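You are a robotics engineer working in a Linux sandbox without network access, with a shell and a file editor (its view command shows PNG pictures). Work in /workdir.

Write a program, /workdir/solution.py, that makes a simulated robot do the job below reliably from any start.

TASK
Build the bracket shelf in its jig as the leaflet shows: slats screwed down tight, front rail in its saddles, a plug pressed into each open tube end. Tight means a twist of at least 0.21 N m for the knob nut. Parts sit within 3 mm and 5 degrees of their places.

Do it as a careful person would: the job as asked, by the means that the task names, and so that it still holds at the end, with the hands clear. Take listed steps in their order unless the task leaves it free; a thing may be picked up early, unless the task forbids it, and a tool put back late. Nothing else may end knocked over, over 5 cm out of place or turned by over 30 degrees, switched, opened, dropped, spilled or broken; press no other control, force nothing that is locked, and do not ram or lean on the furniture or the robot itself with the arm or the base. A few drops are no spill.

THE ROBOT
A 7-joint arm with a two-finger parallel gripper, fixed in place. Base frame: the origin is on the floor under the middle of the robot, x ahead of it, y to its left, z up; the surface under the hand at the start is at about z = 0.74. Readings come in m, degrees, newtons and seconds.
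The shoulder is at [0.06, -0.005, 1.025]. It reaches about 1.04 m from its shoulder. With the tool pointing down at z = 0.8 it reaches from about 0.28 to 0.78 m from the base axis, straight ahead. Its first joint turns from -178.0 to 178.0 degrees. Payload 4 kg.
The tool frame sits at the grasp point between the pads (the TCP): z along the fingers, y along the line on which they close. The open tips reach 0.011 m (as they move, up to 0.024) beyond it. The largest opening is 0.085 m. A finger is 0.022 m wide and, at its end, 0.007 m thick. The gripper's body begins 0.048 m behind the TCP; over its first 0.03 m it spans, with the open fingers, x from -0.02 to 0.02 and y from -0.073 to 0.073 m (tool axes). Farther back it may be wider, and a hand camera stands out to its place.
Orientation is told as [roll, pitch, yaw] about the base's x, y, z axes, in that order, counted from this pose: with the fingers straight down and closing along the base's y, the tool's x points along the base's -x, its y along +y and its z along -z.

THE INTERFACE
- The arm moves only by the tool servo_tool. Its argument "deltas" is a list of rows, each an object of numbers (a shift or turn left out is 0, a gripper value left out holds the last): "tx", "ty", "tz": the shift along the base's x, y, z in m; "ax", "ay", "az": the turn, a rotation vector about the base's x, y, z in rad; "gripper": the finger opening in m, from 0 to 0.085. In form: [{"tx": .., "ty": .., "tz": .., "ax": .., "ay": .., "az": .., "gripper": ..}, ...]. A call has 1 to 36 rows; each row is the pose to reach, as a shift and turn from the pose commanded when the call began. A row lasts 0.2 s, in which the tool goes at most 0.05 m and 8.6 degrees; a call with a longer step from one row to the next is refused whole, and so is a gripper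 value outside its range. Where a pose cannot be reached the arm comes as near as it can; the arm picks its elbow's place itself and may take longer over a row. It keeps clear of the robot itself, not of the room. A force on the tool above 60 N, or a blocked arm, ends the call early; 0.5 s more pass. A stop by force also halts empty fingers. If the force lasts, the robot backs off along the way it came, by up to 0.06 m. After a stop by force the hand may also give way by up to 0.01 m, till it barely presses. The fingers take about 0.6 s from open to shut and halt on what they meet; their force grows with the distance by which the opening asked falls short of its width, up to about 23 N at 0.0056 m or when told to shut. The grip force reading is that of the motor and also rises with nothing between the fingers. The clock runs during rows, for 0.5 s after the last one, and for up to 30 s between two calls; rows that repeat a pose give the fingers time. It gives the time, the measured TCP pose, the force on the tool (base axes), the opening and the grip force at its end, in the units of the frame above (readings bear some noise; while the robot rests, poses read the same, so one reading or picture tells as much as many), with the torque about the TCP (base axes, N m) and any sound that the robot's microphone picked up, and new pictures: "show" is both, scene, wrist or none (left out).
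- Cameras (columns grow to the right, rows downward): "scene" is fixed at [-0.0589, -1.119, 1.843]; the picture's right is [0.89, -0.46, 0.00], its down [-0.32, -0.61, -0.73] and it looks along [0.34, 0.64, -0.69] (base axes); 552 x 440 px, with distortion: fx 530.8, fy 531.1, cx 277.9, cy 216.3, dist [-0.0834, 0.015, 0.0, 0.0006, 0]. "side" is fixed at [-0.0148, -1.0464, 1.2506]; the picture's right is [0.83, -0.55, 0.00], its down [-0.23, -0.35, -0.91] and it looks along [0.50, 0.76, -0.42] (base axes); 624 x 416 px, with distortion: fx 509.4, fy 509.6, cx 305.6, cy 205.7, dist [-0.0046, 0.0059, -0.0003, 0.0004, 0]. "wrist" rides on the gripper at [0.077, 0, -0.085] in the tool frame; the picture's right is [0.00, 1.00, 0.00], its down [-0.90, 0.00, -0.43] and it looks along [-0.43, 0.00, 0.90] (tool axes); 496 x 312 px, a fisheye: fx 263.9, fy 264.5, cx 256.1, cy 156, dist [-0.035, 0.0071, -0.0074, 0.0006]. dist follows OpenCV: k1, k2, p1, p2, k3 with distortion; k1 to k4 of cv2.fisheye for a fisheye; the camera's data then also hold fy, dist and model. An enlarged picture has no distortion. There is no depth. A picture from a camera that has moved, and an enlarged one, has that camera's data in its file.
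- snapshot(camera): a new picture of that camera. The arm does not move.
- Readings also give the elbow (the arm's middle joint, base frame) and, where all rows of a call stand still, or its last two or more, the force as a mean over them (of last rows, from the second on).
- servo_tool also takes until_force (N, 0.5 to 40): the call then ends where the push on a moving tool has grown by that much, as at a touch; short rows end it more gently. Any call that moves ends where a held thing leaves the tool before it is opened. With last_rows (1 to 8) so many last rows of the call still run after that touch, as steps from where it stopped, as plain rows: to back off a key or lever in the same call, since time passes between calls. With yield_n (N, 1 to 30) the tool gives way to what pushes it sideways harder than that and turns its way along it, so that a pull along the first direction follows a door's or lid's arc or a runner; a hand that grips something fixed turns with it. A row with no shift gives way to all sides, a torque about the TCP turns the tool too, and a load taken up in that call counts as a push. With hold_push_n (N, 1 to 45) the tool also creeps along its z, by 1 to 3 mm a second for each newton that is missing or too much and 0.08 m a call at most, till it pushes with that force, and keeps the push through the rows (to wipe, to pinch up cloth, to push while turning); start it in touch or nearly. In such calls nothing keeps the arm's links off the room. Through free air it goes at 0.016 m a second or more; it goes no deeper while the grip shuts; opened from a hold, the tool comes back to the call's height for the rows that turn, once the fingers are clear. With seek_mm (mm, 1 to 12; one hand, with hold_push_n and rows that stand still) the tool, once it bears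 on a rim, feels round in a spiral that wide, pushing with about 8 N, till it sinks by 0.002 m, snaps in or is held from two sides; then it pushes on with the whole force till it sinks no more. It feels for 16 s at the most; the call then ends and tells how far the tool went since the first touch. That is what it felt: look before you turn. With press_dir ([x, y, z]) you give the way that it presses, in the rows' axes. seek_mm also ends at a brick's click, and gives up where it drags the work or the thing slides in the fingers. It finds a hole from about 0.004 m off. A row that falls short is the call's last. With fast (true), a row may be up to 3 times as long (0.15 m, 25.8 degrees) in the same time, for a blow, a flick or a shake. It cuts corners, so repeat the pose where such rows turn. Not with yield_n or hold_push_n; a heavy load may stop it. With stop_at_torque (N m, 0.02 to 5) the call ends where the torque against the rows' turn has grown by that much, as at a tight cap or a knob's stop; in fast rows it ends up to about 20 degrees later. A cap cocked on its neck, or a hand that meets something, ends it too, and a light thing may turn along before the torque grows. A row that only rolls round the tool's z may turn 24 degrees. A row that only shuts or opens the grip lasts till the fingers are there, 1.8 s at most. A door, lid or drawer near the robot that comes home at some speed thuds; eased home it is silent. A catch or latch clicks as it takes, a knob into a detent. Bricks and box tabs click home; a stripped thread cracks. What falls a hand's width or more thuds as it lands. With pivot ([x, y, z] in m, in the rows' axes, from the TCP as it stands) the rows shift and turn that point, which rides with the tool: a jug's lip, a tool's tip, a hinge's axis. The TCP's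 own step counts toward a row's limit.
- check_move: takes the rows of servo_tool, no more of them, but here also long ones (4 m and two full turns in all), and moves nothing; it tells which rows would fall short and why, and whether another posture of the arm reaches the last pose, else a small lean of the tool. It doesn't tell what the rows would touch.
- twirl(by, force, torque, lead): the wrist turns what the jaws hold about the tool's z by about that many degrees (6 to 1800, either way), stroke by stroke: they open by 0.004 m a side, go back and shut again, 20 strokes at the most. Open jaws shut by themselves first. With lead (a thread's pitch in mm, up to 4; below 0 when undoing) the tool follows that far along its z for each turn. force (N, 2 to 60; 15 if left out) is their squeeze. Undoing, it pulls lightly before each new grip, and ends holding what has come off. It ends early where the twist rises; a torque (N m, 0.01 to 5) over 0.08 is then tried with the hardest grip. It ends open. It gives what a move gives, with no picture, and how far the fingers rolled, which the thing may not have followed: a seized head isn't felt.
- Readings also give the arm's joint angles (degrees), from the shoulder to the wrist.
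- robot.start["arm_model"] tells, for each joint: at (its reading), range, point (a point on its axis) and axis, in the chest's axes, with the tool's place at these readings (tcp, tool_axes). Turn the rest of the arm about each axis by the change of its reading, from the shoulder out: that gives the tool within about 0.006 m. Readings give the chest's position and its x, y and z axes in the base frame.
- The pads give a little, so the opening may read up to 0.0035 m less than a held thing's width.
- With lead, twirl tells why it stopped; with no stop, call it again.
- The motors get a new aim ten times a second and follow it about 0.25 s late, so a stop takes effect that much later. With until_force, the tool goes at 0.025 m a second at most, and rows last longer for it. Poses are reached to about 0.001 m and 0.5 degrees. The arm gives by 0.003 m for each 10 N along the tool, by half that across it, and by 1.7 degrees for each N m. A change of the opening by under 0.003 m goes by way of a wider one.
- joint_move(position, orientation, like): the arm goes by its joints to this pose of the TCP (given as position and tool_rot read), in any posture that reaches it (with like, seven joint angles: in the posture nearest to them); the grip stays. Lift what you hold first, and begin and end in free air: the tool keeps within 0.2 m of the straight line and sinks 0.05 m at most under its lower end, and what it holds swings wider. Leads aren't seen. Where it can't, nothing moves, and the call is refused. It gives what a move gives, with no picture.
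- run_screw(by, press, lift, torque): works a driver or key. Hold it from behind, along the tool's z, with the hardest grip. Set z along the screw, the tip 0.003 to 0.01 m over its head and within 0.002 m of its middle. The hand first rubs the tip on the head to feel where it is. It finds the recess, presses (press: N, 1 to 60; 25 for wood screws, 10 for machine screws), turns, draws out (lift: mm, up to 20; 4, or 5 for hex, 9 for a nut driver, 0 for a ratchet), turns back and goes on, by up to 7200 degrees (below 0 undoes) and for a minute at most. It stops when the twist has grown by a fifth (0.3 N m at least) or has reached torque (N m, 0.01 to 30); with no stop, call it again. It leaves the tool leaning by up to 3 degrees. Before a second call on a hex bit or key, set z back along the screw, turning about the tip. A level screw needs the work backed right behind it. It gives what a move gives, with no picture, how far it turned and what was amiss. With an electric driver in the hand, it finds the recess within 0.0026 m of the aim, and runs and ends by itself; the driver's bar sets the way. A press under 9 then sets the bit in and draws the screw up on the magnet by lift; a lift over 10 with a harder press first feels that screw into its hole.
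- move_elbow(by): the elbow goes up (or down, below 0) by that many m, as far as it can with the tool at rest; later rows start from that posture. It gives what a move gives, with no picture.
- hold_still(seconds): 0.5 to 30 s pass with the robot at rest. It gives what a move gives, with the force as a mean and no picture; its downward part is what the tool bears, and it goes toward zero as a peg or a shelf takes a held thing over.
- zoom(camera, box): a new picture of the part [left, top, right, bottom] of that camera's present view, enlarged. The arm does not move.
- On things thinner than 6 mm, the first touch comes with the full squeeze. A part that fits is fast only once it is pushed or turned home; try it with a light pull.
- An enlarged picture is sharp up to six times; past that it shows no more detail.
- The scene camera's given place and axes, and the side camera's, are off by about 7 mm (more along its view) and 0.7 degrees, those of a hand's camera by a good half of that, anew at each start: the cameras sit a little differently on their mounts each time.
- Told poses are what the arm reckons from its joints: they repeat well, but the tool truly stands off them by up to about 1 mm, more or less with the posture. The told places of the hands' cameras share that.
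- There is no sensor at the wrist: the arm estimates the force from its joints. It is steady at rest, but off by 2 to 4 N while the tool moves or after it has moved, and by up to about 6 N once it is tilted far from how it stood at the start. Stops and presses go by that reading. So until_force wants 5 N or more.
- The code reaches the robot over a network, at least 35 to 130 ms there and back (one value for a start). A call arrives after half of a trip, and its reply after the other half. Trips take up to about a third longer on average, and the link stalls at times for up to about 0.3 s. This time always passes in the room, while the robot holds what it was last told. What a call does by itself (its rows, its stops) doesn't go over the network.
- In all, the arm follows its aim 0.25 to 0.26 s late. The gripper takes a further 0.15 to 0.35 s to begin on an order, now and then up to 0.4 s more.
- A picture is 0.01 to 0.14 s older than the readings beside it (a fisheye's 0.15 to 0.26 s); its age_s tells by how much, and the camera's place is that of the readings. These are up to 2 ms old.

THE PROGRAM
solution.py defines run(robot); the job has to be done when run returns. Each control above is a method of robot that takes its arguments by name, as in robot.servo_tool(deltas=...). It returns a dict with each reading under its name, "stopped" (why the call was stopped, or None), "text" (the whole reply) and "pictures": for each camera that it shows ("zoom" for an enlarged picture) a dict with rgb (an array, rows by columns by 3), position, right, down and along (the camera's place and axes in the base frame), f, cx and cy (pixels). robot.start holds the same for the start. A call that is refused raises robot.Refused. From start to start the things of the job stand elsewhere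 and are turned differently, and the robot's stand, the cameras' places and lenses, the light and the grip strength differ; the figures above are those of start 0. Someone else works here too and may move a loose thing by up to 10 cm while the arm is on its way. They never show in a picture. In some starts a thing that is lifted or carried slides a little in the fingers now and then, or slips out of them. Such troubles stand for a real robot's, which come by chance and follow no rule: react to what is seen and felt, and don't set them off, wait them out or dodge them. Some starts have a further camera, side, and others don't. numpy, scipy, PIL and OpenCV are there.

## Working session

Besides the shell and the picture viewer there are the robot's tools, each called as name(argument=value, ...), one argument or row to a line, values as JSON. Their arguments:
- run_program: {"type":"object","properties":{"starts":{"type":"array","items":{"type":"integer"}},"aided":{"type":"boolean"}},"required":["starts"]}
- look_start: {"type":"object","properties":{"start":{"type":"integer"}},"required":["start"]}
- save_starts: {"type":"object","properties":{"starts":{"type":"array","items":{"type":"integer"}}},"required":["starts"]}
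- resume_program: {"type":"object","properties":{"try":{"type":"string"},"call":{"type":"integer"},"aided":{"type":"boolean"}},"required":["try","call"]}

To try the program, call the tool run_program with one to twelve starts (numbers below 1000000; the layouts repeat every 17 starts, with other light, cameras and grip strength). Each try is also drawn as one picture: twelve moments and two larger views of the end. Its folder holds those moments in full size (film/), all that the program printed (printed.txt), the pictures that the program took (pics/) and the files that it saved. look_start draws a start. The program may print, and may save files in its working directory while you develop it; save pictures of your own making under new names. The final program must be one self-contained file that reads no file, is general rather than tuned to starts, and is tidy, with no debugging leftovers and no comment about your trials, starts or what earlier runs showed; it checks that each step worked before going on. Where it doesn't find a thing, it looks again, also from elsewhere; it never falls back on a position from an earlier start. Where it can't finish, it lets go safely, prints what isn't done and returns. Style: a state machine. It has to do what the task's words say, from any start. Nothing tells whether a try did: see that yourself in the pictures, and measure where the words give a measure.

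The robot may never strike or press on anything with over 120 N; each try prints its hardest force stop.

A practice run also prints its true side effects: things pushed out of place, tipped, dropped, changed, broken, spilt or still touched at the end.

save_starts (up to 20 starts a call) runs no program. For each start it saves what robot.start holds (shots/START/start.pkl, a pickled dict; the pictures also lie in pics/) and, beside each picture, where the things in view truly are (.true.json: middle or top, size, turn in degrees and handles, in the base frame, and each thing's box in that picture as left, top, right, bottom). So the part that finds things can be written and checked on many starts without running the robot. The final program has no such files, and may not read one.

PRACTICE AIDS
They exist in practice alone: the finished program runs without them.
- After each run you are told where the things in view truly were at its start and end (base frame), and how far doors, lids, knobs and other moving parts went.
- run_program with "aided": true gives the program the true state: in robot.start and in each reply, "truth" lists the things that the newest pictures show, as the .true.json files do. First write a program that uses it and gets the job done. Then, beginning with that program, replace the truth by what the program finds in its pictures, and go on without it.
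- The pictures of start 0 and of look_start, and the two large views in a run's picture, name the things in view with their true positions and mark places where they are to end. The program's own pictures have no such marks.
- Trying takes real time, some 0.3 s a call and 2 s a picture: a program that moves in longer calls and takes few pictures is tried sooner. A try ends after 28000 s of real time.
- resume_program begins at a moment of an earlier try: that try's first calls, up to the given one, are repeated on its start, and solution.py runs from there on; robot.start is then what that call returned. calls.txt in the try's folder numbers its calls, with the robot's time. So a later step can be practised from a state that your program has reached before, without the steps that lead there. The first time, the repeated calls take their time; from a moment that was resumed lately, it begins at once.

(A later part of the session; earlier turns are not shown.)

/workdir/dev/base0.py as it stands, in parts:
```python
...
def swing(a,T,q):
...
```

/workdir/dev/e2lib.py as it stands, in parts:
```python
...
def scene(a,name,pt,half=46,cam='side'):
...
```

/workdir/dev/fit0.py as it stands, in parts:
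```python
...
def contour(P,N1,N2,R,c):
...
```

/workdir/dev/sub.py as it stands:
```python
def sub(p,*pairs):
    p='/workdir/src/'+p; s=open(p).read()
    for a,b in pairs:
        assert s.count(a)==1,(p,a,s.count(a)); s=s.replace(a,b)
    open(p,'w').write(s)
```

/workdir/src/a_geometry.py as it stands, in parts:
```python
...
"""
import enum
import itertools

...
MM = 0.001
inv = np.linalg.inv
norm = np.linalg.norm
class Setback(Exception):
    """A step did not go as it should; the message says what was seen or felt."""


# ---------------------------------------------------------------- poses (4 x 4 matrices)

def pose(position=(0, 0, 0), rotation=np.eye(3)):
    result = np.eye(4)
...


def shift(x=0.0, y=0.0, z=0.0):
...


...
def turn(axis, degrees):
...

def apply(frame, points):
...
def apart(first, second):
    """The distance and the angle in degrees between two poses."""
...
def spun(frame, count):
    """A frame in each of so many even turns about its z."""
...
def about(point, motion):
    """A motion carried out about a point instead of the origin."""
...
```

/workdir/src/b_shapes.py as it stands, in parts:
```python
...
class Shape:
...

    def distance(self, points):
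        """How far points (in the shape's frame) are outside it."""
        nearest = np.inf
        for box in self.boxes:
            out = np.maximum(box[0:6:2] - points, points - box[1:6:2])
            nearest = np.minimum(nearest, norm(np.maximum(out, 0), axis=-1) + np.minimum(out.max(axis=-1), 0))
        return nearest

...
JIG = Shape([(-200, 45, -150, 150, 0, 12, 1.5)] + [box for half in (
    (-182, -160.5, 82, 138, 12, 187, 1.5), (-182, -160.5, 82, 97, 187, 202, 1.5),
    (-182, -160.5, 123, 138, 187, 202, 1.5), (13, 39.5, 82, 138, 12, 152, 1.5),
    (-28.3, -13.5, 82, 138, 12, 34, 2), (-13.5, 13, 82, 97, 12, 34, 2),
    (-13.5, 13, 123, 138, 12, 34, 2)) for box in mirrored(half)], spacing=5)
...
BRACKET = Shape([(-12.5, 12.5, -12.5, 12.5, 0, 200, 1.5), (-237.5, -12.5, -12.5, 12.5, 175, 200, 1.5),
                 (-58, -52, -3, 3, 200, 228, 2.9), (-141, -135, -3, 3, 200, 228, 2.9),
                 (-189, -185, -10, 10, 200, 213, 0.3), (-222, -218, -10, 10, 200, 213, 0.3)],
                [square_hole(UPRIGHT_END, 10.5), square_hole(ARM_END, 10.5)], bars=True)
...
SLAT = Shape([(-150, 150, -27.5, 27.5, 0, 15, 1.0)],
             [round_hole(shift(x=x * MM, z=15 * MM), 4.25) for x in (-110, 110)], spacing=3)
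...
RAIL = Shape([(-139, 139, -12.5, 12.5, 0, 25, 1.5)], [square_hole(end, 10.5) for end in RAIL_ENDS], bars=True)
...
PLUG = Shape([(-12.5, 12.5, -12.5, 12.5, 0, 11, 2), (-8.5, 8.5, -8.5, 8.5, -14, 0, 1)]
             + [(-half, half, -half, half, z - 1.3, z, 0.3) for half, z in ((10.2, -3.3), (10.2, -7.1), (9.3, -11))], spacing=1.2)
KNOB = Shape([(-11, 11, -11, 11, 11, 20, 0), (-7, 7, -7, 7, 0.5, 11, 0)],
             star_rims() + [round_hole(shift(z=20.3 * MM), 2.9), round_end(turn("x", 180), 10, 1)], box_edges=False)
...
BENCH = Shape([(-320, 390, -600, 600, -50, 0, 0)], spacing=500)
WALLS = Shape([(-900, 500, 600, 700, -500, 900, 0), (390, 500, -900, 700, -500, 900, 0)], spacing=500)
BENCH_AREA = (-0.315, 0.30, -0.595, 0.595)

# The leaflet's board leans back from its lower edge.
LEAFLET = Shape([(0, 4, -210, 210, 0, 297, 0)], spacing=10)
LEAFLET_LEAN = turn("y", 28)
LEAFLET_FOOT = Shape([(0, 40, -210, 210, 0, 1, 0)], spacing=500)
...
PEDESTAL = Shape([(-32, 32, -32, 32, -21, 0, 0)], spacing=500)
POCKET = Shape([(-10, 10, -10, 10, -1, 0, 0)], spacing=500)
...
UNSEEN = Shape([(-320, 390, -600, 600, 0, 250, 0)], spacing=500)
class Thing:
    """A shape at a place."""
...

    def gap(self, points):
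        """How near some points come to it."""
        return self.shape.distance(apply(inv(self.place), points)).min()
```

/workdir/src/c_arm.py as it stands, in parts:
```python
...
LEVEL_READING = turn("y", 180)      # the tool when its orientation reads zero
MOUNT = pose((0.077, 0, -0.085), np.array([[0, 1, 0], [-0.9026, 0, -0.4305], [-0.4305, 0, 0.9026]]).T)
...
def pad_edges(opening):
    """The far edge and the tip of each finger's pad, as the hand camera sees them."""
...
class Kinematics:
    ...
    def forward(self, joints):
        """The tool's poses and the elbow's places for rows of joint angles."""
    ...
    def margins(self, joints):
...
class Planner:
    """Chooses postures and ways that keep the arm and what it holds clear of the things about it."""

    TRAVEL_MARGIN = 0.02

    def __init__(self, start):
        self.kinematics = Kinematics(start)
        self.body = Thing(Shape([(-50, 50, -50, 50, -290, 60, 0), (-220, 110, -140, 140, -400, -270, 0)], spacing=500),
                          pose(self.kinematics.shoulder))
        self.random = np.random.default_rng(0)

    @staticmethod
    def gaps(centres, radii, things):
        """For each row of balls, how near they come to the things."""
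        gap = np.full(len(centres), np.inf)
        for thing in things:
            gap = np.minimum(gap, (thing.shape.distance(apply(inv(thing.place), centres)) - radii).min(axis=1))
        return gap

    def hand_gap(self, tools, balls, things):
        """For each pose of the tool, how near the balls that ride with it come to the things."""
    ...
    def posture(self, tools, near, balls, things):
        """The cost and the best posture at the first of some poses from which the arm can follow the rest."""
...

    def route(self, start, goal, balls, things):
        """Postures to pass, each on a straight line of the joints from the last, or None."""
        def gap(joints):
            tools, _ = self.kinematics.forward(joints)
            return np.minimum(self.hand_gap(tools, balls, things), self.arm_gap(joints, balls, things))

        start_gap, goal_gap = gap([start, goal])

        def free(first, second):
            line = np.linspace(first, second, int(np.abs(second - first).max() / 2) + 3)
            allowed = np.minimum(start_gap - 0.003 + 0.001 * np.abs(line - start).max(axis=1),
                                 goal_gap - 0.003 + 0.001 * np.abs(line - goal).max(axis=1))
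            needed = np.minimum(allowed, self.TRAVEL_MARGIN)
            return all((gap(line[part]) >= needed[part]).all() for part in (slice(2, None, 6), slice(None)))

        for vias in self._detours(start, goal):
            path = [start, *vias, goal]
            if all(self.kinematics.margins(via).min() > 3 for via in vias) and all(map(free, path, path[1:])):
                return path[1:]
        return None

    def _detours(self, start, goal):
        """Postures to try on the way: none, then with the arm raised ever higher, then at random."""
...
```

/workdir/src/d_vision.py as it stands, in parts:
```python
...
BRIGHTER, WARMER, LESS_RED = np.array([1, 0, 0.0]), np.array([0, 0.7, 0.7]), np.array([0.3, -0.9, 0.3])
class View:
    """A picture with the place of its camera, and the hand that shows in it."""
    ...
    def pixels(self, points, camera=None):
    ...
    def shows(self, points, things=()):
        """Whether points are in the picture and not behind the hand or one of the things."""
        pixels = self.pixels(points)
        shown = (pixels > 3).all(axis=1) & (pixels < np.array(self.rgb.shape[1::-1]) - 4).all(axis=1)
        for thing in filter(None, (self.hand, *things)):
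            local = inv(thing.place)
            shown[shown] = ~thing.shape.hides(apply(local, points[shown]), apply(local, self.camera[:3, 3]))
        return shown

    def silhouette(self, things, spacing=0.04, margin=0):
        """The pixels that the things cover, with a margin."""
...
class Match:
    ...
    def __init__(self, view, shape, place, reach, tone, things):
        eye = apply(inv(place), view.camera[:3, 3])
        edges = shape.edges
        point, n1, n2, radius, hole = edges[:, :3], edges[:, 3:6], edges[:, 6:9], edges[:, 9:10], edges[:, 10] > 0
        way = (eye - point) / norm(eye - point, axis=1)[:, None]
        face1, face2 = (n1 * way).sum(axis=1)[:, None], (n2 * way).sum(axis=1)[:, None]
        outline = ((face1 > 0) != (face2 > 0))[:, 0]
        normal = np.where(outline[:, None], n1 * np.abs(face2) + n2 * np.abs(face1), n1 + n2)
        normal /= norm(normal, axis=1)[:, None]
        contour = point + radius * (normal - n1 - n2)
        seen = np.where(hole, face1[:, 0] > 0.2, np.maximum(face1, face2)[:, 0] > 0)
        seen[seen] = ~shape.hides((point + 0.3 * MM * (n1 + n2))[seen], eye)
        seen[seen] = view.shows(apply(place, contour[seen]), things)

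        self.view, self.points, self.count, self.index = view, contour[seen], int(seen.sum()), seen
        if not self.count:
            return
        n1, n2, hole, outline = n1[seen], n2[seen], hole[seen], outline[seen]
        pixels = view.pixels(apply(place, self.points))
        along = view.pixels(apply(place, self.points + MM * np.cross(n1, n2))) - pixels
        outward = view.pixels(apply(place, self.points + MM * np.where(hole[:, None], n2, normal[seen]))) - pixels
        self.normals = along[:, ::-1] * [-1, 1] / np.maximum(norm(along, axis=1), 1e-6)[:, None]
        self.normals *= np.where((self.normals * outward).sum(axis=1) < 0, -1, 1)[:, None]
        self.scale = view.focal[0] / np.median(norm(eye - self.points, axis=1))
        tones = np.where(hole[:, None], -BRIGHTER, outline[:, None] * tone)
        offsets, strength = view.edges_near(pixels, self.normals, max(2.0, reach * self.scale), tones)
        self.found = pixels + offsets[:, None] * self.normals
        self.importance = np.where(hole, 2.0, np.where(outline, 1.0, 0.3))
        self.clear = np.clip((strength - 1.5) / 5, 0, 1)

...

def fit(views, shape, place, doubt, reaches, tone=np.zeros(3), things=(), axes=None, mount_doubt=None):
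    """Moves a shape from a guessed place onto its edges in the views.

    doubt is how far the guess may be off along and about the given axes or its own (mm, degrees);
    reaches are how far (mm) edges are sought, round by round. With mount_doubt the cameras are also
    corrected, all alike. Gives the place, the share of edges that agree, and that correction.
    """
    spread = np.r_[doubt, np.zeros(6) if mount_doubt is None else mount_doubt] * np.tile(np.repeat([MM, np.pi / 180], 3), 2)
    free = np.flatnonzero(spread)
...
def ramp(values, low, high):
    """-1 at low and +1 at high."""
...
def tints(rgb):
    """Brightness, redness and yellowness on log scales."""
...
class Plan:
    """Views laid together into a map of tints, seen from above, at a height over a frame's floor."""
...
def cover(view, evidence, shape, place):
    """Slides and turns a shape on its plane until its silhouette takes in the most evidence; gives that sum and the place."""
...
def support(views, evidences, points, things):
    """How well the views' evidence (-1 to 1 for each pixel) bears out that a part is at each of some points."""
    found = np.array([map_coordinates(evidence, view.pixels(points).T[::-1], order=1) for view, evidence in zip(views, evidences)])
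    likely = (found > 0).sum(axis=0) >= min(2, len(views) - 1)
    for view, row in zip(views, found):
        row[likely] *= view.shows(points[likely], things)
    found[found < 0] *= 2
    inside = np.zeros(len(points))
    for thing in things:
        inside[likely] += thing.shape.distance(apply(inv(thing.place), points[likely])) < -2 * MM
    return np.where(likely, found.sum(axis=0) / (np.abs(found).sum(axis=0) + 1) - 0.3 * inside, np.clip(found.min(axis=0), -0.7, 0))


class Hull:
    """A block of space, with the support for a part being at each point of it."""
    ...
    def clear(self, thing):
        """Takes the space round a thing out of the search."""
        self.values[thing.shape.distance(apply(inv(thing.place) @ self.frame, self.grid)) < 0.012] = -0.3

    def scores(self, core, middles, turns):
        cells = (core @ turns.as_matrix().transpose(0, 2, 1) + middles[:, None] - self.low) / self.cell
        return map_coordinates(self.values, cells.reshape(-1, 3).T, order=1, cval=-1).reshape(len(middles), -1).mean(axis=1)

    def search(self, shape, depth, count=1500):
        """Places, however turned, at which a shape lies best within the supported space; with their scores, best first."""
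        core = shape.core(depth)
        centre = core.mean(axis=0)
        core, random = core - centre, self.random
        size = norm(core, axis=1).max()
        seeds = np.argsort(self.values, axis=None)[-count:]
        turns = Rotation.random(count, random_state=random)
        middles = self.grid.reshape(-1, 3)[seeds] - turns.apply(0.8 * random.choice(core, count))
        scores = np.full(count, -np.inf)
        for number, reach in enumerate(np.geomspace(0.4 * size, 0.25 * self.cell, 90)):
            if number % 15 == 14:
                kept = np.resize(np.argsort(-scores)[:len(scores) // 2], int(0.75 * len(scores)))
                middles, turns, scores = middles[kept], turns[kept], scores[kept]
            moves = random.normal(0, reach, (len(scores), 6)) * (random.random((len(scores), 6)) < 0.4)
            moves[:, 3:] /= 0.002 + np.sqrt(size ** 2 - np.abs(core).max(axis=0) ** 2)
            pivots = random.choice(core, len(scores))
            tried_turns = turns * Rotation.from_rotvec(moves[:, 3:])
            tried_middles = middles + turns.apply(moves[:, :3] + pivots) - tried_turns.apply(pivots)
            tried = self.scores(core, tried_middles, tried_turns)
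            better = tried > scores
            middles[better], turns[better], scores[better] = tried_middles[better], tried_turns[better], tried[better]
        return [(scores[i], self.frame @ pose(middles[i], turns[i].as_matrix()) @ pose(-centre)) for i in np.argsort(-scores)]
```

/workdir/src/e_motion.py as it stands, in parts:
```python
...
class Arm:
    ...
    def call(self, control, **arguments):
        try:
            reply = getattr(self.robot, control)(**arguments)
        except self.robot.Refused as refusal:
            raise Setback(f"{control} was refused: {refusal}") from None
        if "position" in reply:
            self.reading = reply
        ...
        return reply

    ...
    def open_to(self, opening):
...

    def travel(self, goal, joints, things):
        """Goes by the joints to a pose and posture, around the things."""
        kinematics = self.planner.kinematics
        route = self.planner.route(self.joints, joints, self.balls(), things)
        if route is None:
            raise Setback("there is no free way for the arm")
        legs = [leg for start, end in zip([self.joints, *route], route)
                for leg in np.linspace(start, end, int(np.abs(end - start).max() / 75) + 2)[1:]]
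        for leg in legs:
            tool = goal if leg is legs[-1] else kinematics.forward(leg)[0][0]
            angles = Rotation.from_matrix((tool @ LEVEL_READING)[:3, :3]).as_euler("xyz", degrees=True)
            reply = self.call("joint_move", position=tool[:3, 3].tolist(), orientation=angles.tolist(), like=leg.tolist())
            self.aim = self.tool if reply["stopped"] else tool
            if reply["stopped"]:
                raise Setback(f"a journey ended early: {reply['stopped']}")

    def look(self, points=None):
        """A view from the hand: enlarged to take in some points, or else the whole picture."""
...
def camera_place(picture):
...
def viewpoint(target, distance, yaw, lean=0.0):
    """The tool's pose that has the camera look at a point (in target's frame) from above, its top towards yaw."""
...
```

View /workdir/pics/m.png

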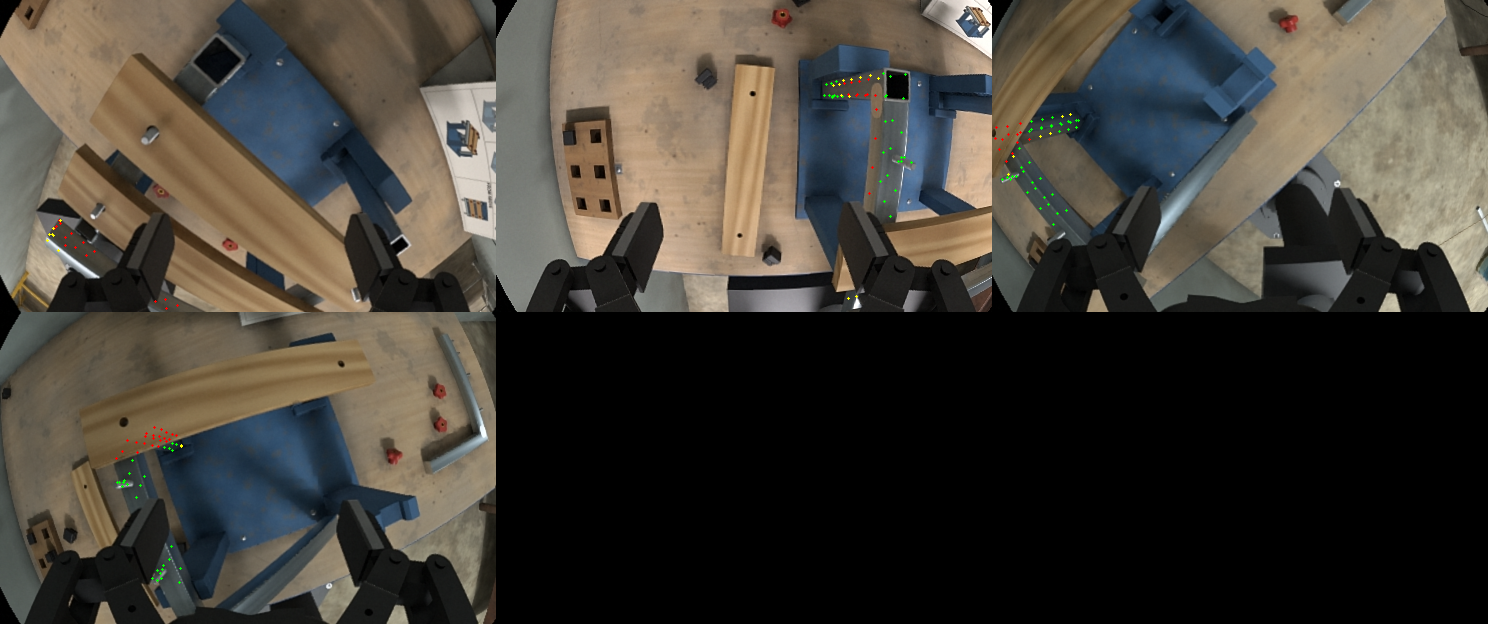

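```bash
cd /workdir; cat > /tmp/e.py <<'E'
exec(open('/workdir/dev/sub.py').read())
sub('d_vision.py',("    found[found < 0] *= 2\n",""),("np.clip(found.min(axis=0), -0.7, 0))","np.clip(found.min(axis=0), -0.3, 0))"),
("evidence (-1 to 1 for each pixel)","evidence (for or against, pixel by pixel)"),
("def fit(views,","def fit_edges(views,"),(", self.index = view, contour[seen], int(seen.sum()), seen"," = view, contour[seen], int(seen.sum())"))
sub('c_arm.py',('''    def route(self, start, goal, balls, things):
        """Postures to pass, each on a straight line of the joints from the last, or None."""
''','''    def routes(self, start, goal, balls, things, risk):
        """Free ways between two postures, as postures to pass on straight lines of the joints.

        risk tells for places of the tool how bad it would be to lose hold there; each way is bent to keep that low.
        """
'''),('''        for vias in self._detours(start, goal):
            path = [start, *vias, goal]
            if all(self.kinematics.margins(via).min() > 3 for via in vias) and all(map(free, path, path[1:])):
                return path[1:]
        return None
''','''        def usable(vias):
            path = [start, *vias, goal]
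            return (all(self.kinematics.margins(via).min() > 3 and via[1] > self.FARTHEST_BACK for via in vias)
                    and all(map(free, path, path[1:])))

        def exposure(vias):
            path = np.array([start, *vias, goal])
            places = self.kinematics.forward(np.linspace(path[:-1], path[1:], 8).reshape(-1, 7))[0][:, :3, 3]
            return risk(places).reshape(8, -1).mean(axis=0) @ (np.abs(np.diff(path, axis=0)).max(axis=1) + 15)

        for vias in filter(usable, self._detours(start, goal)):
            for spread in np.geomspace(15, 2, 120 if risk else 0):
                bent = np.reshape(vias or [(start + goal) / 2], (-1, 7))
                bent = list(bent + self.random.normal(0, spread, bent.shape) * (self.random.random(bent.shape) < 0.4))
                if exposure(bent) < exposure(vias) and usable(bent):
                    vias = bent
            yield [*vias, goal]
'''),("    TRAVEL_MARGIN = 0.02\n","    TRAVEL_MARGIN = 0.02\n    FARTHEST_BACK = -16     # of the second joint: a pole stands behind the shoulder\n"))
sub('e_motion.py',('''    def travel(self, goal, joints, things):
        """Goes by the joints to a pose and posture, around the things."""
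        kinematics = self.planner.kinematics
        route = self.planner.route(self.joints, joints, self.balls(), things)
        if route is None:
            raise Setback("there is no free way for the arm")
        legs = [leg for start, end in zip([self.joints, *route], route)
                for leg in np.linspace(start, end, int(np.abs(end - start).max() / 75) + 2)[1:]]
        for leg in legs:
            tool = goal if leg is legs[-1] else kinematics.forward(leg)[0][0]
            angles = Rotation.from_matrix((tool @ LEVEL_READING)[:3, :3]).as_euler("xyz", degrees=True)
            reply = self.call("joint_move", position=tool[:3, 3].tolist(), orientation=angles.tolist(), like=leg.tolist())
            self.aim = self.tool if reply["stopped"] else tool
            if reply["stopped"]:
                raise Setback(f"a journey ended early: {reply['stopped']}")
''','''    def swing(self, tool, joints):
        """Goes by the joints to a pose and posture."""
        angles = Rotation.from_matrix((tool @ LEVEL_READING)[:3, :3]).as_euler("xyz", degrees=True)
        reply = self.call("joint_move", position=tool[:3, 3].tolist(), orientation=angles.tolist(), like=joints.tolist())
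        self.aim = self.tool if reply["stopped"] else tool
        if reply["stopped"]:
            raise Setback(f"a journey ended early: {reply['stopped']}")

    def travel(self, goal, joints, things, risk):
        """Goes around the things to a pose and posture; tells whether there was a way."""
        for refusals in range(4):
            routes = self.planner.routes(self.joints, joints, self.balls(), things, risk if self.held else None)
            route = next(itertools.islice(routes, refusals, None), None)
            if route is None:
                break
            legs = [leg for start, end in zip([self.joints, *route], route)
                    for leg in np.linspace(start, end, int(np.abs(end - start).max() / 75) + 2)[1:]]
            with contextlib.suppress(Refusal):
                for leg in legs:
                    self.swing(goal if leg is legs[-1] else self.planner.kinematics.forward(leg)[0][0], leg)
                return True
        return False
'''),('raise Setback(f"{control} was refused','raise Refusal(f"{control} was refused'))
sub('a_geometry.py',("import enum\n","import contextlib\nimport enum\n"),('''what was seen or felt."""
''','''what was seen or felt."""


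class Refusal(Setback):
    """The robot refused a call, and nothing moved."""
'''))
sub('b_shapes.py',("BENCH_AREA = (-0.315, 0.30, -0.595, 0.595)","BENCH_AREA = (-0.315, 0.30, -0.595, 0.595)\nBENCH_SPACE = (-0.33, -0.6, 0), (0.39, 0.6, 0.3)"))
E
python3 /tmp/e.py
cat > src/f_bench.py <<'E'
# ---------------------------------------------------------------- the bench and what lies on it

TABLE = shift(z=0.74)


def blue(tint):
    return ramp(-tint[..., 1] - tint[..., 2], -0.2, 0.5)


# The cues below take tints that are counted from the bench top's.

def steel(tint):
    warmth = tint[..., 1] + tint[..., 2]
    return np.minimum(ramp(warmth, -0.1, -0.3), ramp(warmth, -0.85, -0.6))


def pine(tint):
    return ramp(tint[..., 2], 0.04, 0.13)


def red(tint):
    return ramp(tint[..., 1], 0.2, 0.5)


def black(tint):
    return np.minimum(ramp(tint[..., 0], -0.3, -0.6), steel(tint - 0.05))


def paper(tint):
    return np.minimum(ramp(tint[..., 1] + tint[..., 2], -0.05, -0.2), ramp(tint[..., 0], -0.4, -0.1))


LOOKALIKES = {BRACKET, RAIL, PLUG, POCKET, LEAFLET}, {SLAT}, {KNOB}


class Kind:
    """A kind of part: its shape, its looks, and the ways it can be laid on the bench, the handiest first.

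    The shape is the same in symmetry turns about its z, and in rolls turns about its length.
    """

    def __init__(self, name, count, shape, cue, tone, rests, symmetry=1, rolls=1):
        self.name, self.count, self.shape, self.cue, self.tone = name, count, shape, cue, np.array(tone)
        self.rests, self.symmetry, self.rolls = rests, symmetry, rolls
        self.small = np.ptp(shape.points(1), axis=0).max() < 0.05
        self.core = shape.core(0.0015 if self.small else 0.004)

    def righted(self, place):
        """The same place, told with the most upright of the part's like sides on top."""
        middle = self.shape.points(1).mean(axis=0)
        return max((place @ about(middle, turn("x", 360 * k / self.rolls)) for k in range(self.rolls)), key=lambda twin: twin[2, 2])


PLUG_IN_HOLDER = shift(z=0.020)
PLUG_LYING = shift(z=0.0122) @ turn("y", -77.5)

BRACKETS = Kind("bracket", 2, BRACKET, steel, WARMER, [shift(0.11, 0.11 * face, 0.0125) @ turn("x", 90 * face) for face in (-1, 1)])
SLATS = Kind("slat", 2, SLAT, pine, (0, -0.2, -0.9), [np.eye(4)], symmetry=2, rolls=2)
RAILS = Kind("rail", 1, RAIL, steel, WARMER, [np.eye(4)], symmetry=2, rolls=4)
KNOBS = Kind("knob", 4, KNOB, red, LESS_RED, [np.eye(4), shift(z=0.010) @ turn("y", -77), shift(z=0.0145) @ turn("y", -95)], symmetry=5)
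PLUGS = Kind("plug", 6, PLUG, black, (0.6, 0.55, 0.55), [PLUG_LYING, shift(z=0.0125) @ turn("y", -90), shift(z=0.014)], symmetry=4)

# How the parts are laid out for the job, and the turns in which they are sought.
LAID_OUT = {BRACKETS: (BRACKETS.rests, range(0, 360, 3)), SLATS: (SLATS.rests, range(0, 180, 2)), RAILS: (RAILS.rests, range(0, 180, 2)),
            KNOBS: (KNOBS.rests[:1], [0]), PLUGS: ([PLUG_IN_HOLDER], range(0, 90, 10))}

# Where the camera looks on a tour: a point in the jig's frame, from how far, and the yaws and leans to choose from.
TOUR = (((-0.075, 0, 0.08), 0.36, (180,), (20, 30)), ((-0.10, -0.42, 0), 0.40, (-135, -90, -45), (0, 12)),
        ((-0.06, -0.20, 0), 0.40, (-135, -90, -45), (0, 12)), ((-0.075, 0, 0.08), 0.32, (-110, -90), (15, 25)),
        ((-0.24, -0.05, 0), 0.40, (-90, -45, 0), (0, 12)), ((-0.075, 0, 0.08), 0.34, (-20, 0, 20), (-20, -10, 0)),
        ((-0.12, 0.42, 0), 0.40, (-45, 0, 45), (0, 12)), ((-0.10, 0.22, 0), 0.40, (0, 45), (0, 12)),
        ((-0.075, 0, 0.08), 0.32, (45, 65), (15, 25)))
WIDER_TOUR = (((0.2, 0.42, 0), 0.45, (0, 30, 60), (-10, -20, -30)), ((0.2, 0.15, 0), 0.45, (-30, 0, 30), (-10, -20, -30)),
              ((-0.06, 0, 0.03), 0.5, (-90, -110, -70), (-42, -35)), ((-0.075, 0, 0.1), 0.48, (-45, 0, 45), (0, 10, -10)),
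              ((-0.08, 0, 0.03), 0.42, (-30, 30, -45, 45), (-40, -30)), ((-0.06, 0, 0.03), 0.5, (90, 110, 70), (-42, -35)),
              ((0.1, -0.45, 0), 0.48, (-60, -30, 0), (-10, -20, -30)))


class Part(Thing):
    """A part of the shelf; it is loose until it has been built in."""

    def __init__(self, kind, place):
        super().__init__(kind.shape, place)
        self.kind, self.loose = kind, True

    @property
    def upright(self):
        return self.place[2, 2] > 0.95


class Bench:
    """Knows where things are, and takes the hand about among them."""

    def __init__(self, arm):
        self.arm, self.planner = arm, arm.planner
        self.jig, self.top, self.walls = (Thing(shape, np.eye(4)) for shape in (JIG, BENCH, WALLS))
        self.fixtures, self.parts = [self.jig, self.top, self.walls], []

    def place_jig(self, place):
        self.jig.place = self.top.place = self.walls.place = place

    def things(self, *left_out):
        return [thing for thing in self.fixtures + self.parts if thing not in left_out]

    def standing(self, *left_out):
        """What rises far enough from the bench to hide things."""
        return [thing for thing in self.things(self.top, self.walls, *left_out)
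                if thing.corners[:, 2].max() > self.jig.place[2, 3] + 0.06]

    def loose(self, kind):
        return [part for part in self.parts if part.kind is kind and part.loose]

    def missing(self, kind):
        return kind.count - sum(part.kind is kind for part in self.parts)

    def risk(self, points):
        """How bad a fall from some points would be: the higher and the nearer to an open edge of the bench, the worse."""
        x, y, z = apply(inv(self.jig.place), points).T
        return z + 4 * np.clip(0.05 + 0.3 * z - np.minimum(x - BENCH_AREA[0], y - BENCH_AREA[2]), 0, None)

    def cost(self, tools, onward=()):
        """How awkward it is for the arm to follow some poses and then the handiest of some onward ways."""
        balls, things = self.arm.balls(), self.things()
        cost, joints = self.planner.posture(tools, self.arm.joints, balls, things)
        if joints is None or not onward:
            return cost
        return cost + min(self.planner.posture(way, joints, balls, things)[0] for way in onward)

    def way_out(self, tool):
        """The pose at the end of the best straight way from a pose into the open."""
        balls, things = self.arm.balls(), self.things()
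        back = -tool[:3, 2]
        ways = [(0, 0, 1), back, back * (1, 1, 0) + (0, 0, 0.05)] + [frame[:3, 0] + (0, 0, 0.1) for frame in spun(self.jig.place, 8)]
        options = [(0, tool)]
        for way in ways:
            line = [pose(length * np.divide(way, norm(way))) @ tool for length in np.arange(0, 0.25, 0.01)]
            gaps = self.planner.hand_gap(line, balls, things)
            for end in (4, 8, 12, 18, 24):
                if gaps[:end].min() > min(gaps[0] - MM, 0.008) and np.isfinite(self.cost(line[:end + 1:2])):
                    options.append((min(gaps[end], 0.06) - gaps[0] - 0.001 * end, line[end]))
        return max(options, key=lambda option: option[0])[1]

    def go(self, tools):
        """Takes the tool to the first of some poses, in a posture from which it can follow the rest."""
        arm, things = self.arm, self.things()

        def arrives(poses):
            _, joints = self.planner.posture(poses, arm.joints, arm.balls(), things)
            return joints is not None and arm.travel(poses[0], joints, things, self.risk)

        if not arrives(tools):
            arm.line(self.way_out(arm.aim), step=0.015)
            if not arrives([self.way_out(tools[0]), *tools]):
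                raise Setback("there is no free way for the arm")
            arm.line(tools[0], step=0.015)

    def look_from(self, tools, points=None):
        """A view from the handiest of some poses, or None if none can be reached."""
        gaps = self.planner.hand_gap(tools, self.arm.balls(), self.things())
        costs = [self.cost([tool]) if gap > 0.02 else np.inf for tool, gap in zip(tools, gaps)]
        if not np.isfinite(min(costs)):
            return None
        self.go([tools[np.argmin(costs)]])
        return self.arm.look(points)

    def tour(self, stops):
        """Views from well above anything that may lie on the bench."""
        unseen = Thing(UNSEEN, self.jig.place)
        self.arm.open_to(0.085)
        self.fixtures.append(unseen)
        try:
            views = [self.look_from([viewpoint(self.jig.place @ pose(point), distance, yaw, lean) for yaw in yaws for lean in leans])
                     for point, distance, yaws, leans in stops]
        finally:
            self.fixtures.remove(unseen)
        return [view for view in views if view]

    def close_ups(self, part, count=3):
        """Enlarged views of a part from directions well apart, with as little in the way as may be."""
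        middle, core, others = part.middle, apply(part.place, part.kind.core), self.things(part)
        frame = pose(middle, self.jig.place[:3, :3])
        around = np.vstack([part.corners + step for step in (-0.015, 0.015)])
        tools = [viewpoint(frame, distance, yaw, lean) for distance in ((0.2, 0.28, 0.4) if part.kind.small else (0.3, 0.38))
                 for yaw in range(0, 360, 30) for lean in (25, 0, -25, -45, -60)]
        eyes = np.array([(tool @ MOUNT)[:3, 3] for tool in tools])
        open_view = np.array([np.mean(~np.any([other.hides(core, eye) for other in others], axis=0)) for eye in eyes])
        distances = norm(eyes - middle, axis=1)
        directions, merit, views = (eyes - middle) / distances[:, None], open_view - distances, []
        while len(views) < count and merit.max() > -0.1:
            best = np.flatnonzero(merit > merit.max() - 0.15)
            view = self.look_from([tools[index] for index in best], around)
            if view is None:
                merit[best] = -1
            else:
                views.append(view)
                way = view.camera[:3, 3] - middle
                merit -= 2 * np.clip(directions @ way / norm(way) - 0.6, 0, None)
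        return views


class Finder:
    """Finds the jig and the parts in the hand camera's views, and enters them on the bench."""

    def __init__(self, bench):
        self.bench, self.arm = bench, bench.arm
        self.wood = None    # the bench top's tint

    def spot_jig(self, picture):
        """Finds about where the jig stands from a picture of the whole scene."""
        view = View(picture, camera_place(picture))
        found = Plan([view], TABLE, (0, 1.0, -0.9, 0.6), 0.011, 0.006).search(blue, JIG, np.eye(4), range(0, 360, 5), band=0.015)
        if not found:
            raise Setback("the jig is not in sight")
        turned = [found[0][1] @ about((-0.078, 0, 0), turn("z", angle)) for angle in (0, 90, 180, 270)]
        self.bench.place_jig(max((cover(view, blue(tints(view.rgb)), JIG, place) for place in turned), key=lambda pair: pair[0])[1])

    def calibrate(self, views):
        """Finds the jig exactly, and how the hand camera sits: the jig tells its turn, the fingers its shift."""
        place = cover(views[0], blue(tints(views[0].rgb)), JIG, self.bench.jig.place)[1]
        place, agreement, error = fit_edges(views, JIG, place, (10, 10, 1, 0, 0, 2), (15, 10, 6, 4, 2), WARMER,
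                                            mount_doubt=(4, 4, 5, 0.5, 0.5, 0.5))
        for _ in range(3):
            fingers = [View(view.picture, MOUNT @ self.arm.mount_error @ error) for view in views]
            shifted = fit_edges(fingers, pad_edges(self.arm.opening), np.eye(4), np.zeros(6), (2, 1, 0.7), BRIGHTER,
                                mount_doubt=(2, 2, 2, 0, 0, 0))[2]
            for view in views:
                view.camera = view.camera @ shifted
            place, agreement, turned = fit_edges(views, JIG, place, (3, 3, 3, 0.1, 0.1, 1), (3, 1.5, 1.5), WARMER,
                                                 mount_doubt=(0, 0, 0, 0.5, 0.5, 0.5))
            error = error @ shifted @ turned
        if agreement < 0.5:
            raise Setback("the jig is not where the fixed camera shows it")
        self.bench.place_jig(place)
        self.arm.mount_error = self.arm.mount_error @ error

    def find_leaflet(self, views):
        jig = self.bench.jig
        plan = Plan(views, jig.place, BENCH_AREA, 0, 0.004, [jig])
        self.wood = np.median(plan.tints[plan.seen], axis=0)
        feet = plan.search(lambda tint: paper(tint - self.wood), LEAFLET_FOOT, np.eye(4), range(-30, 31, 2), band=0.012)
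        fits = [fit_edges(views, LEAFLET, foot @ LEAFLET_LEAN, (10, 10, 0, 0, 2, 3), (20, 10, 5, 3), things=[jig], axes=foot)
                for _, foot in feet[:5]]
        place, agreement, _ = max(fits, key=lambda result: result[1], default=(None, 0, None))
        if agreement > 0.45:
            self.bench.fixtures.append(Thing(LEAFLET, place))

    def evidence(self, view, part):
        """What each pixel says for or against a part being there; steel mirrors its surroundings, so little speaks against it."""
        bench, cue = self.bench, part.kind.cue
        group = next(group for group in LOOKALIKES if part.shape in group)
        explained = view.silhouette([thing for thing in bench.things(part) if thing.shape in group], margin=1)
        evidence = cue(tints(view.rgb) - self.wood)
        return np.where(evidence < 0, 0.7 if cue is steel else 2, view.silhouette([bench.top]) & ~explained) * evidence

    def colour_share(self, part, views):
        """How much of a part shows its colour in the views, as far as it is in sight."""
        core, others = apply(part.place, part.kind.core), self.bench.things(part, self.bench.top)
        cues = np.concatenate([map_coordinates(part.kind.cue(tints(view.rgb) - self.wood), view.pixels(core).T[::-1], order=0)
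                               [view.shows(core, others)] for view in views])
        return np.mean(cues > 0) if len(cues) else 0.0

    def confirm(self, part, views, doubt=3.0):
        """Tells whether a part at rest is seen near its known place, and if so corrects that."""
        bench = self.bench
        views = sorted(views, key=lambda view: norm(view.camera[:3, 3] - part.middle))[:3]
        spin = 30 if part.kind is KNOBS else 4
        on_bench = part.corners[:, 2].max() < bench.jig.place[2, 3] + 0.04
        tilt, tone = (0, part.kind.tone) if on_bench else (2, np.zeros(3))
        place, agreement, _ = fit_edges(views, part.shape, part.place, (doubt, doubt, 0.7, tilt, tilt, spin), (2 * doubt, doubt, 2, 1.2, 1),
                                        tone, bench.standing(part), axes=pose(part.middle, bench.jig.place[:3, :3]))
        known, part.place = part.place, place
        if agreement < 0.35 or self.colour_share(part, views) < 0.4:
            part.place = known
        return part.place is place

    def find_laid_out(self, views):
        """Enters the parts that lie the way they are laid out for the job."""
        bench = self.bench
        plan = Plan(views, bench.jig.place, BENCH_AREA, 0.02, 0.003, bench.standing())
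        for kind, (rests, turns) in LAID_OUT.items():
            found = [pair for rest in rests for pair in plan.search(lambda tint: kind.cue(tint - self.wood), kind.shape, rest, turns)]
            for score, place in sorted(found, key=lambda pair: -pair[0]):
                if not bench.missing(kind) or score < 0.45:
                    break
                part, points = Part(kind, place), apply(place, kind.shape.points(0.008))
                overlap = max((np.mean(other.distance(points) < 0.002) for other in bench.parts), default=0)
                if overlap < 0.15 and self.confirm(part, views, 4.0):
                    bench.parts.append(part)
        bench.fixtures += [Thing(PEDESTAL, plug.place) for plug in bench.loose(PLUGS)]

    def survey(self):
        """The first look over the bench."""
        views = self.bench.tour(TOUR)
        if len(views) < 4:
            raise Setback("the bench cannot be looked over")
        self.calibrate(views)
        self.find_leaflet(views)
        self.find_laid_out(views)

    def hull(self, part, views, frame, low, high, cell):
        bench = self.bench
        return Hull(views, [self.evidence(view, part) for view in views], frame, low, high, cell, bench.things(part, bench.top, bench.walls))

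    def identify(self, part):
        """Looks closely round the known place of a part; tells whether it is there, however it lies, and if so corrects its place."""
        bench, kind = self.bench, part.kind
        views = bench.close_ups(part)
        if len(views) < 2:
            return False
        corners, margin = apply(inv(bench.jig.place), part.corners), 0.02 if kind.small else 0.05
        hull = self.hull(part, views, bench.jig.place, np.maximum(corners.min(axis=0) - margin, (-1, -1, 0)), corners.max(axis=0) + margin,
                         0.0012 if kind.small else 0.004)
        results, others = [], bench.things(part, bench.top)
        for score, place in hull.search(kind.core, 12):
            place, agreement, _ = fit_edges(views, part.shape, place, (3, 3, 3, 8, 8, 8), (4, 3, 2, 1.5, 1) if kind.small else (10, 7, 5, 3, 2, 1.5),
                                            kind.tone, others, axes=pose(Thing(part.shape, place).middle))
            results.append((agreement + hull.score(kind.core, place), agreement, place))
        _, agreement, place = max(results, key=lambda result: result[0])
        part.place = kind.righted(place)
        return agreement > 0.35 and self.colour_share(part, views) > (0.8 if kind.small else 0.4)

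    def hunt(self, kind, views):
        """Enters the missing parts of a kind, wherever and however they have come to lie."""
        bench = self.bench
        hull = self.hull(Part(kind, np.eye(4)), views, bench.jig.place, *BENCH_SPACE, 0.007)
        for _ in range(6):
            score, place = hull.search(kind.core, 1)[0]
            if not bench.missing(kind) or score < 0.05:
                break
            part = Part(kind, place)
            hull.clear(part)
            bench.parts.append(part)
            seen = False
            try:
                seen = self.identify(part)
            finally:
                if not seen:
                    bench.parts.remove(part)

    def search(self):
        """Looks over the bench anew: forgets the loose parts that have gone, and finds the missing ones."""
        bench = self.bench
        views = bench.tour(TOUR + WIDER_TOUR)
        bench.parts = [part for part in bench.parts if not part.loose or self.confirm(part, views) or self.identify(part)]
        for kind in filter(bench.missing, LAID_OUT):
            self.hunt(kind, views)


E
cat > /tmp/e.py <<'E'
exec(open('/workdir/dev/sub.py').read())
sub('b_shapes.py',('''    def gap(self, points):
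        """How near some points come to it."""
        return self.shape.distance(apply(inv(self.place), points)).min()
''','''    def distance(self, points):
        return self.shape.distance(apply(inv(self.place), points))

    def hides(self, points, eye):
        local = inv(self.place)
        return self.shape.hides(apply(local, points), apply(local, eye))
'''))
sub('c_arm.py',("(thing.shape.distance(apply(inv(thing.place), centres)) - radii)","(thing.distance(centres) - radii)"))
sub('d_vision.py',('''            local = inv(thing.place)
            shown[shown] = ~thing.shape.hides(apply(local, points[shown]), apply(local, self.camera[:3, 3]))
''','''            shown[shown] = ~thing.hides(points[shown], self.camera[:3, 3])
'''),("thing.shape.distance(apply(inv(thing.place), points[likely]))","thing.distance(points[likely])"),
("thing.shape.distance(apply(inv(thing.place) @ self.frame, self.grid)) < 0.012","thing.distance(apply(self.frame, self.grid)) < 0.012"))
s=open('/workdir/src/d_vision.py').read()
a=s.index("    def scores(self, core")
s=s[:a]+'''    def scores(self, core, middles, turns):
        cells = (core @ turns.transpose(0, 2, 1) + middles[:, None] - self.low) / self.cell
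        return map_coordinates(self.values, cells.reshape(-1, 3).T, order=1, cval=-1).reshape(len(middles), -1).mean(axis=1)

    def score(self, core, place):
        """The mean support for the core points of a shape at a place."""
        local = inv(self.frame) @ place
        return self.scores(core, local[None, :3, 3], local[None, :3, :3])[0]

    def search(self, core, count, trials=1500):
        """So many differing places, however turned, at which the core points are best supported; with their scores, best first."""
        centre, random = core.mean(axis=0), self.random
        core = core - centre
        size = norm(core, axis=1).max()
        levers = 0.002 + np.sqrt(size ** 2 - np.abs(core).max(axis=0) ** 2).max(), size
        seeds = self.grid.reshape(-1, 3)[np.argsort(self.values, axis=None)[-trials:]]
        turns = Rotation.random(trials, random_state=random).as_matrix()
        middles, scores = seeds - 0.8 * np.einsum("nij,nj->ni", turns, random.choice(core, trials)), np.full(trials, -np.inf)
        for number, reach in enumerate(np.geomspace(0.4 * size, 0.25 * self.cell, 90)):
            if number % 15 == 14:
                kept = np.resize(np.argsort(-scores)[:len(scores) // 2], int(0.75 * len(scores)))
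                middles, turns, scores = middles[kept], turns[kept], scores[kept]
            moves = random.normal(0, reach, (len(scores), 6)) * (random.random((len(scores), 6)) < 0.4)
            pivots = random.choice(core, len(scores))
            tried_turns = turns @ Rotation.from_rotvec(moves[:, 3:] / levers).as_matrix()
            tried_middles = middles + np.einsum("nij,nj->ni", turns, moves[:, :3] + pivots) - np.einsum("nij,nj->ni", tried_turns, pivots)
            tried = self.scores(core, tried_middles, tried_turns)
            better = tried > scores
            middles[better], turns[better], scores[better] = tried_middles[better], tried_turns[better], tried[better]
        found = []
        for index in np.argsort(-scores):
            place = self.frame @ pose(middles[index], turns[index]) @ pose(-centre)
            if len(found) < count and all(apart(place, other)[1] > 10 for _, other in found):
                found.append((scores[index], place))
        return found


'''
s=s.replace("        levers = 0.002 + np.sqrt(size ** 2 - np.abs(core).max(axis=0) ** 2).max(), size\n","        levers = [norm(np.delete(core, axis, 1), axis=1).max() for axis in range(3)]\n")
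open('/workdir/src/d_vision.py','w').write(s)
E
python3 /tmp/e.py
```

```text
(no output)
```

```bash
cd /workdir; ls; ls src dev old; wc -l src/*; cat dev/build.sh
```

```text
__pycache__
dev
old
pics
runs
shots
solution.py
src
start0
dev:
E0.npy
X0.npy
base0.py
build.sh
cal.pkl
dbg.py
drop.py
e1.py
e2.py
e2lib.py
e3.py
e4.py
e5.py
fit0.py
full.py
g.sh
g1.py
g2.py
g3.py
g4.py
g5.py
g6.py
g7.py
g8.py
g9.py
h1.py
h2.py
h3.py
h4.py
h5.py
jig0.pkl
jigs.pkl
jigs_true.pkl
lib.py
mk.sh
mont.py
res.py
show.py
state.py
stop.py
sub.py
t.py
t1.py
t2.py
t3.py
t4.py
t5.py
t6.py
t7.py
t8.py
x1.py
x2.py
x3.py
x4.py
x5.py
y1.py
y2.py

old:
src_1
src_2

src:
a_geometry.py
b_shapes.py
c_arm.py
d_vision.py
e_motion.py
f_bench.py
g_hand.py
h_steps.py
i_machine.py
   89 src/a_geometry.py
  175 src/b_shapes.py
  215 src/c_arm.py
  274 src/d_vision.py
  140 src/e_motion.py
  348 src/f_bench.py
  146 src/g_hand.py
  261 src/h_steps.py
   83 src/i_machine.py
 1731 total
#!/bin/sh
cd /workdir; cat src/[a-z]_*.py > solution.py
for f in "$@"; do cat dev/$f >> solution.py; done
python3 -c "import ast;ast.parse(open('/workdir/solution.py').read())" && wc -l solution.py
```

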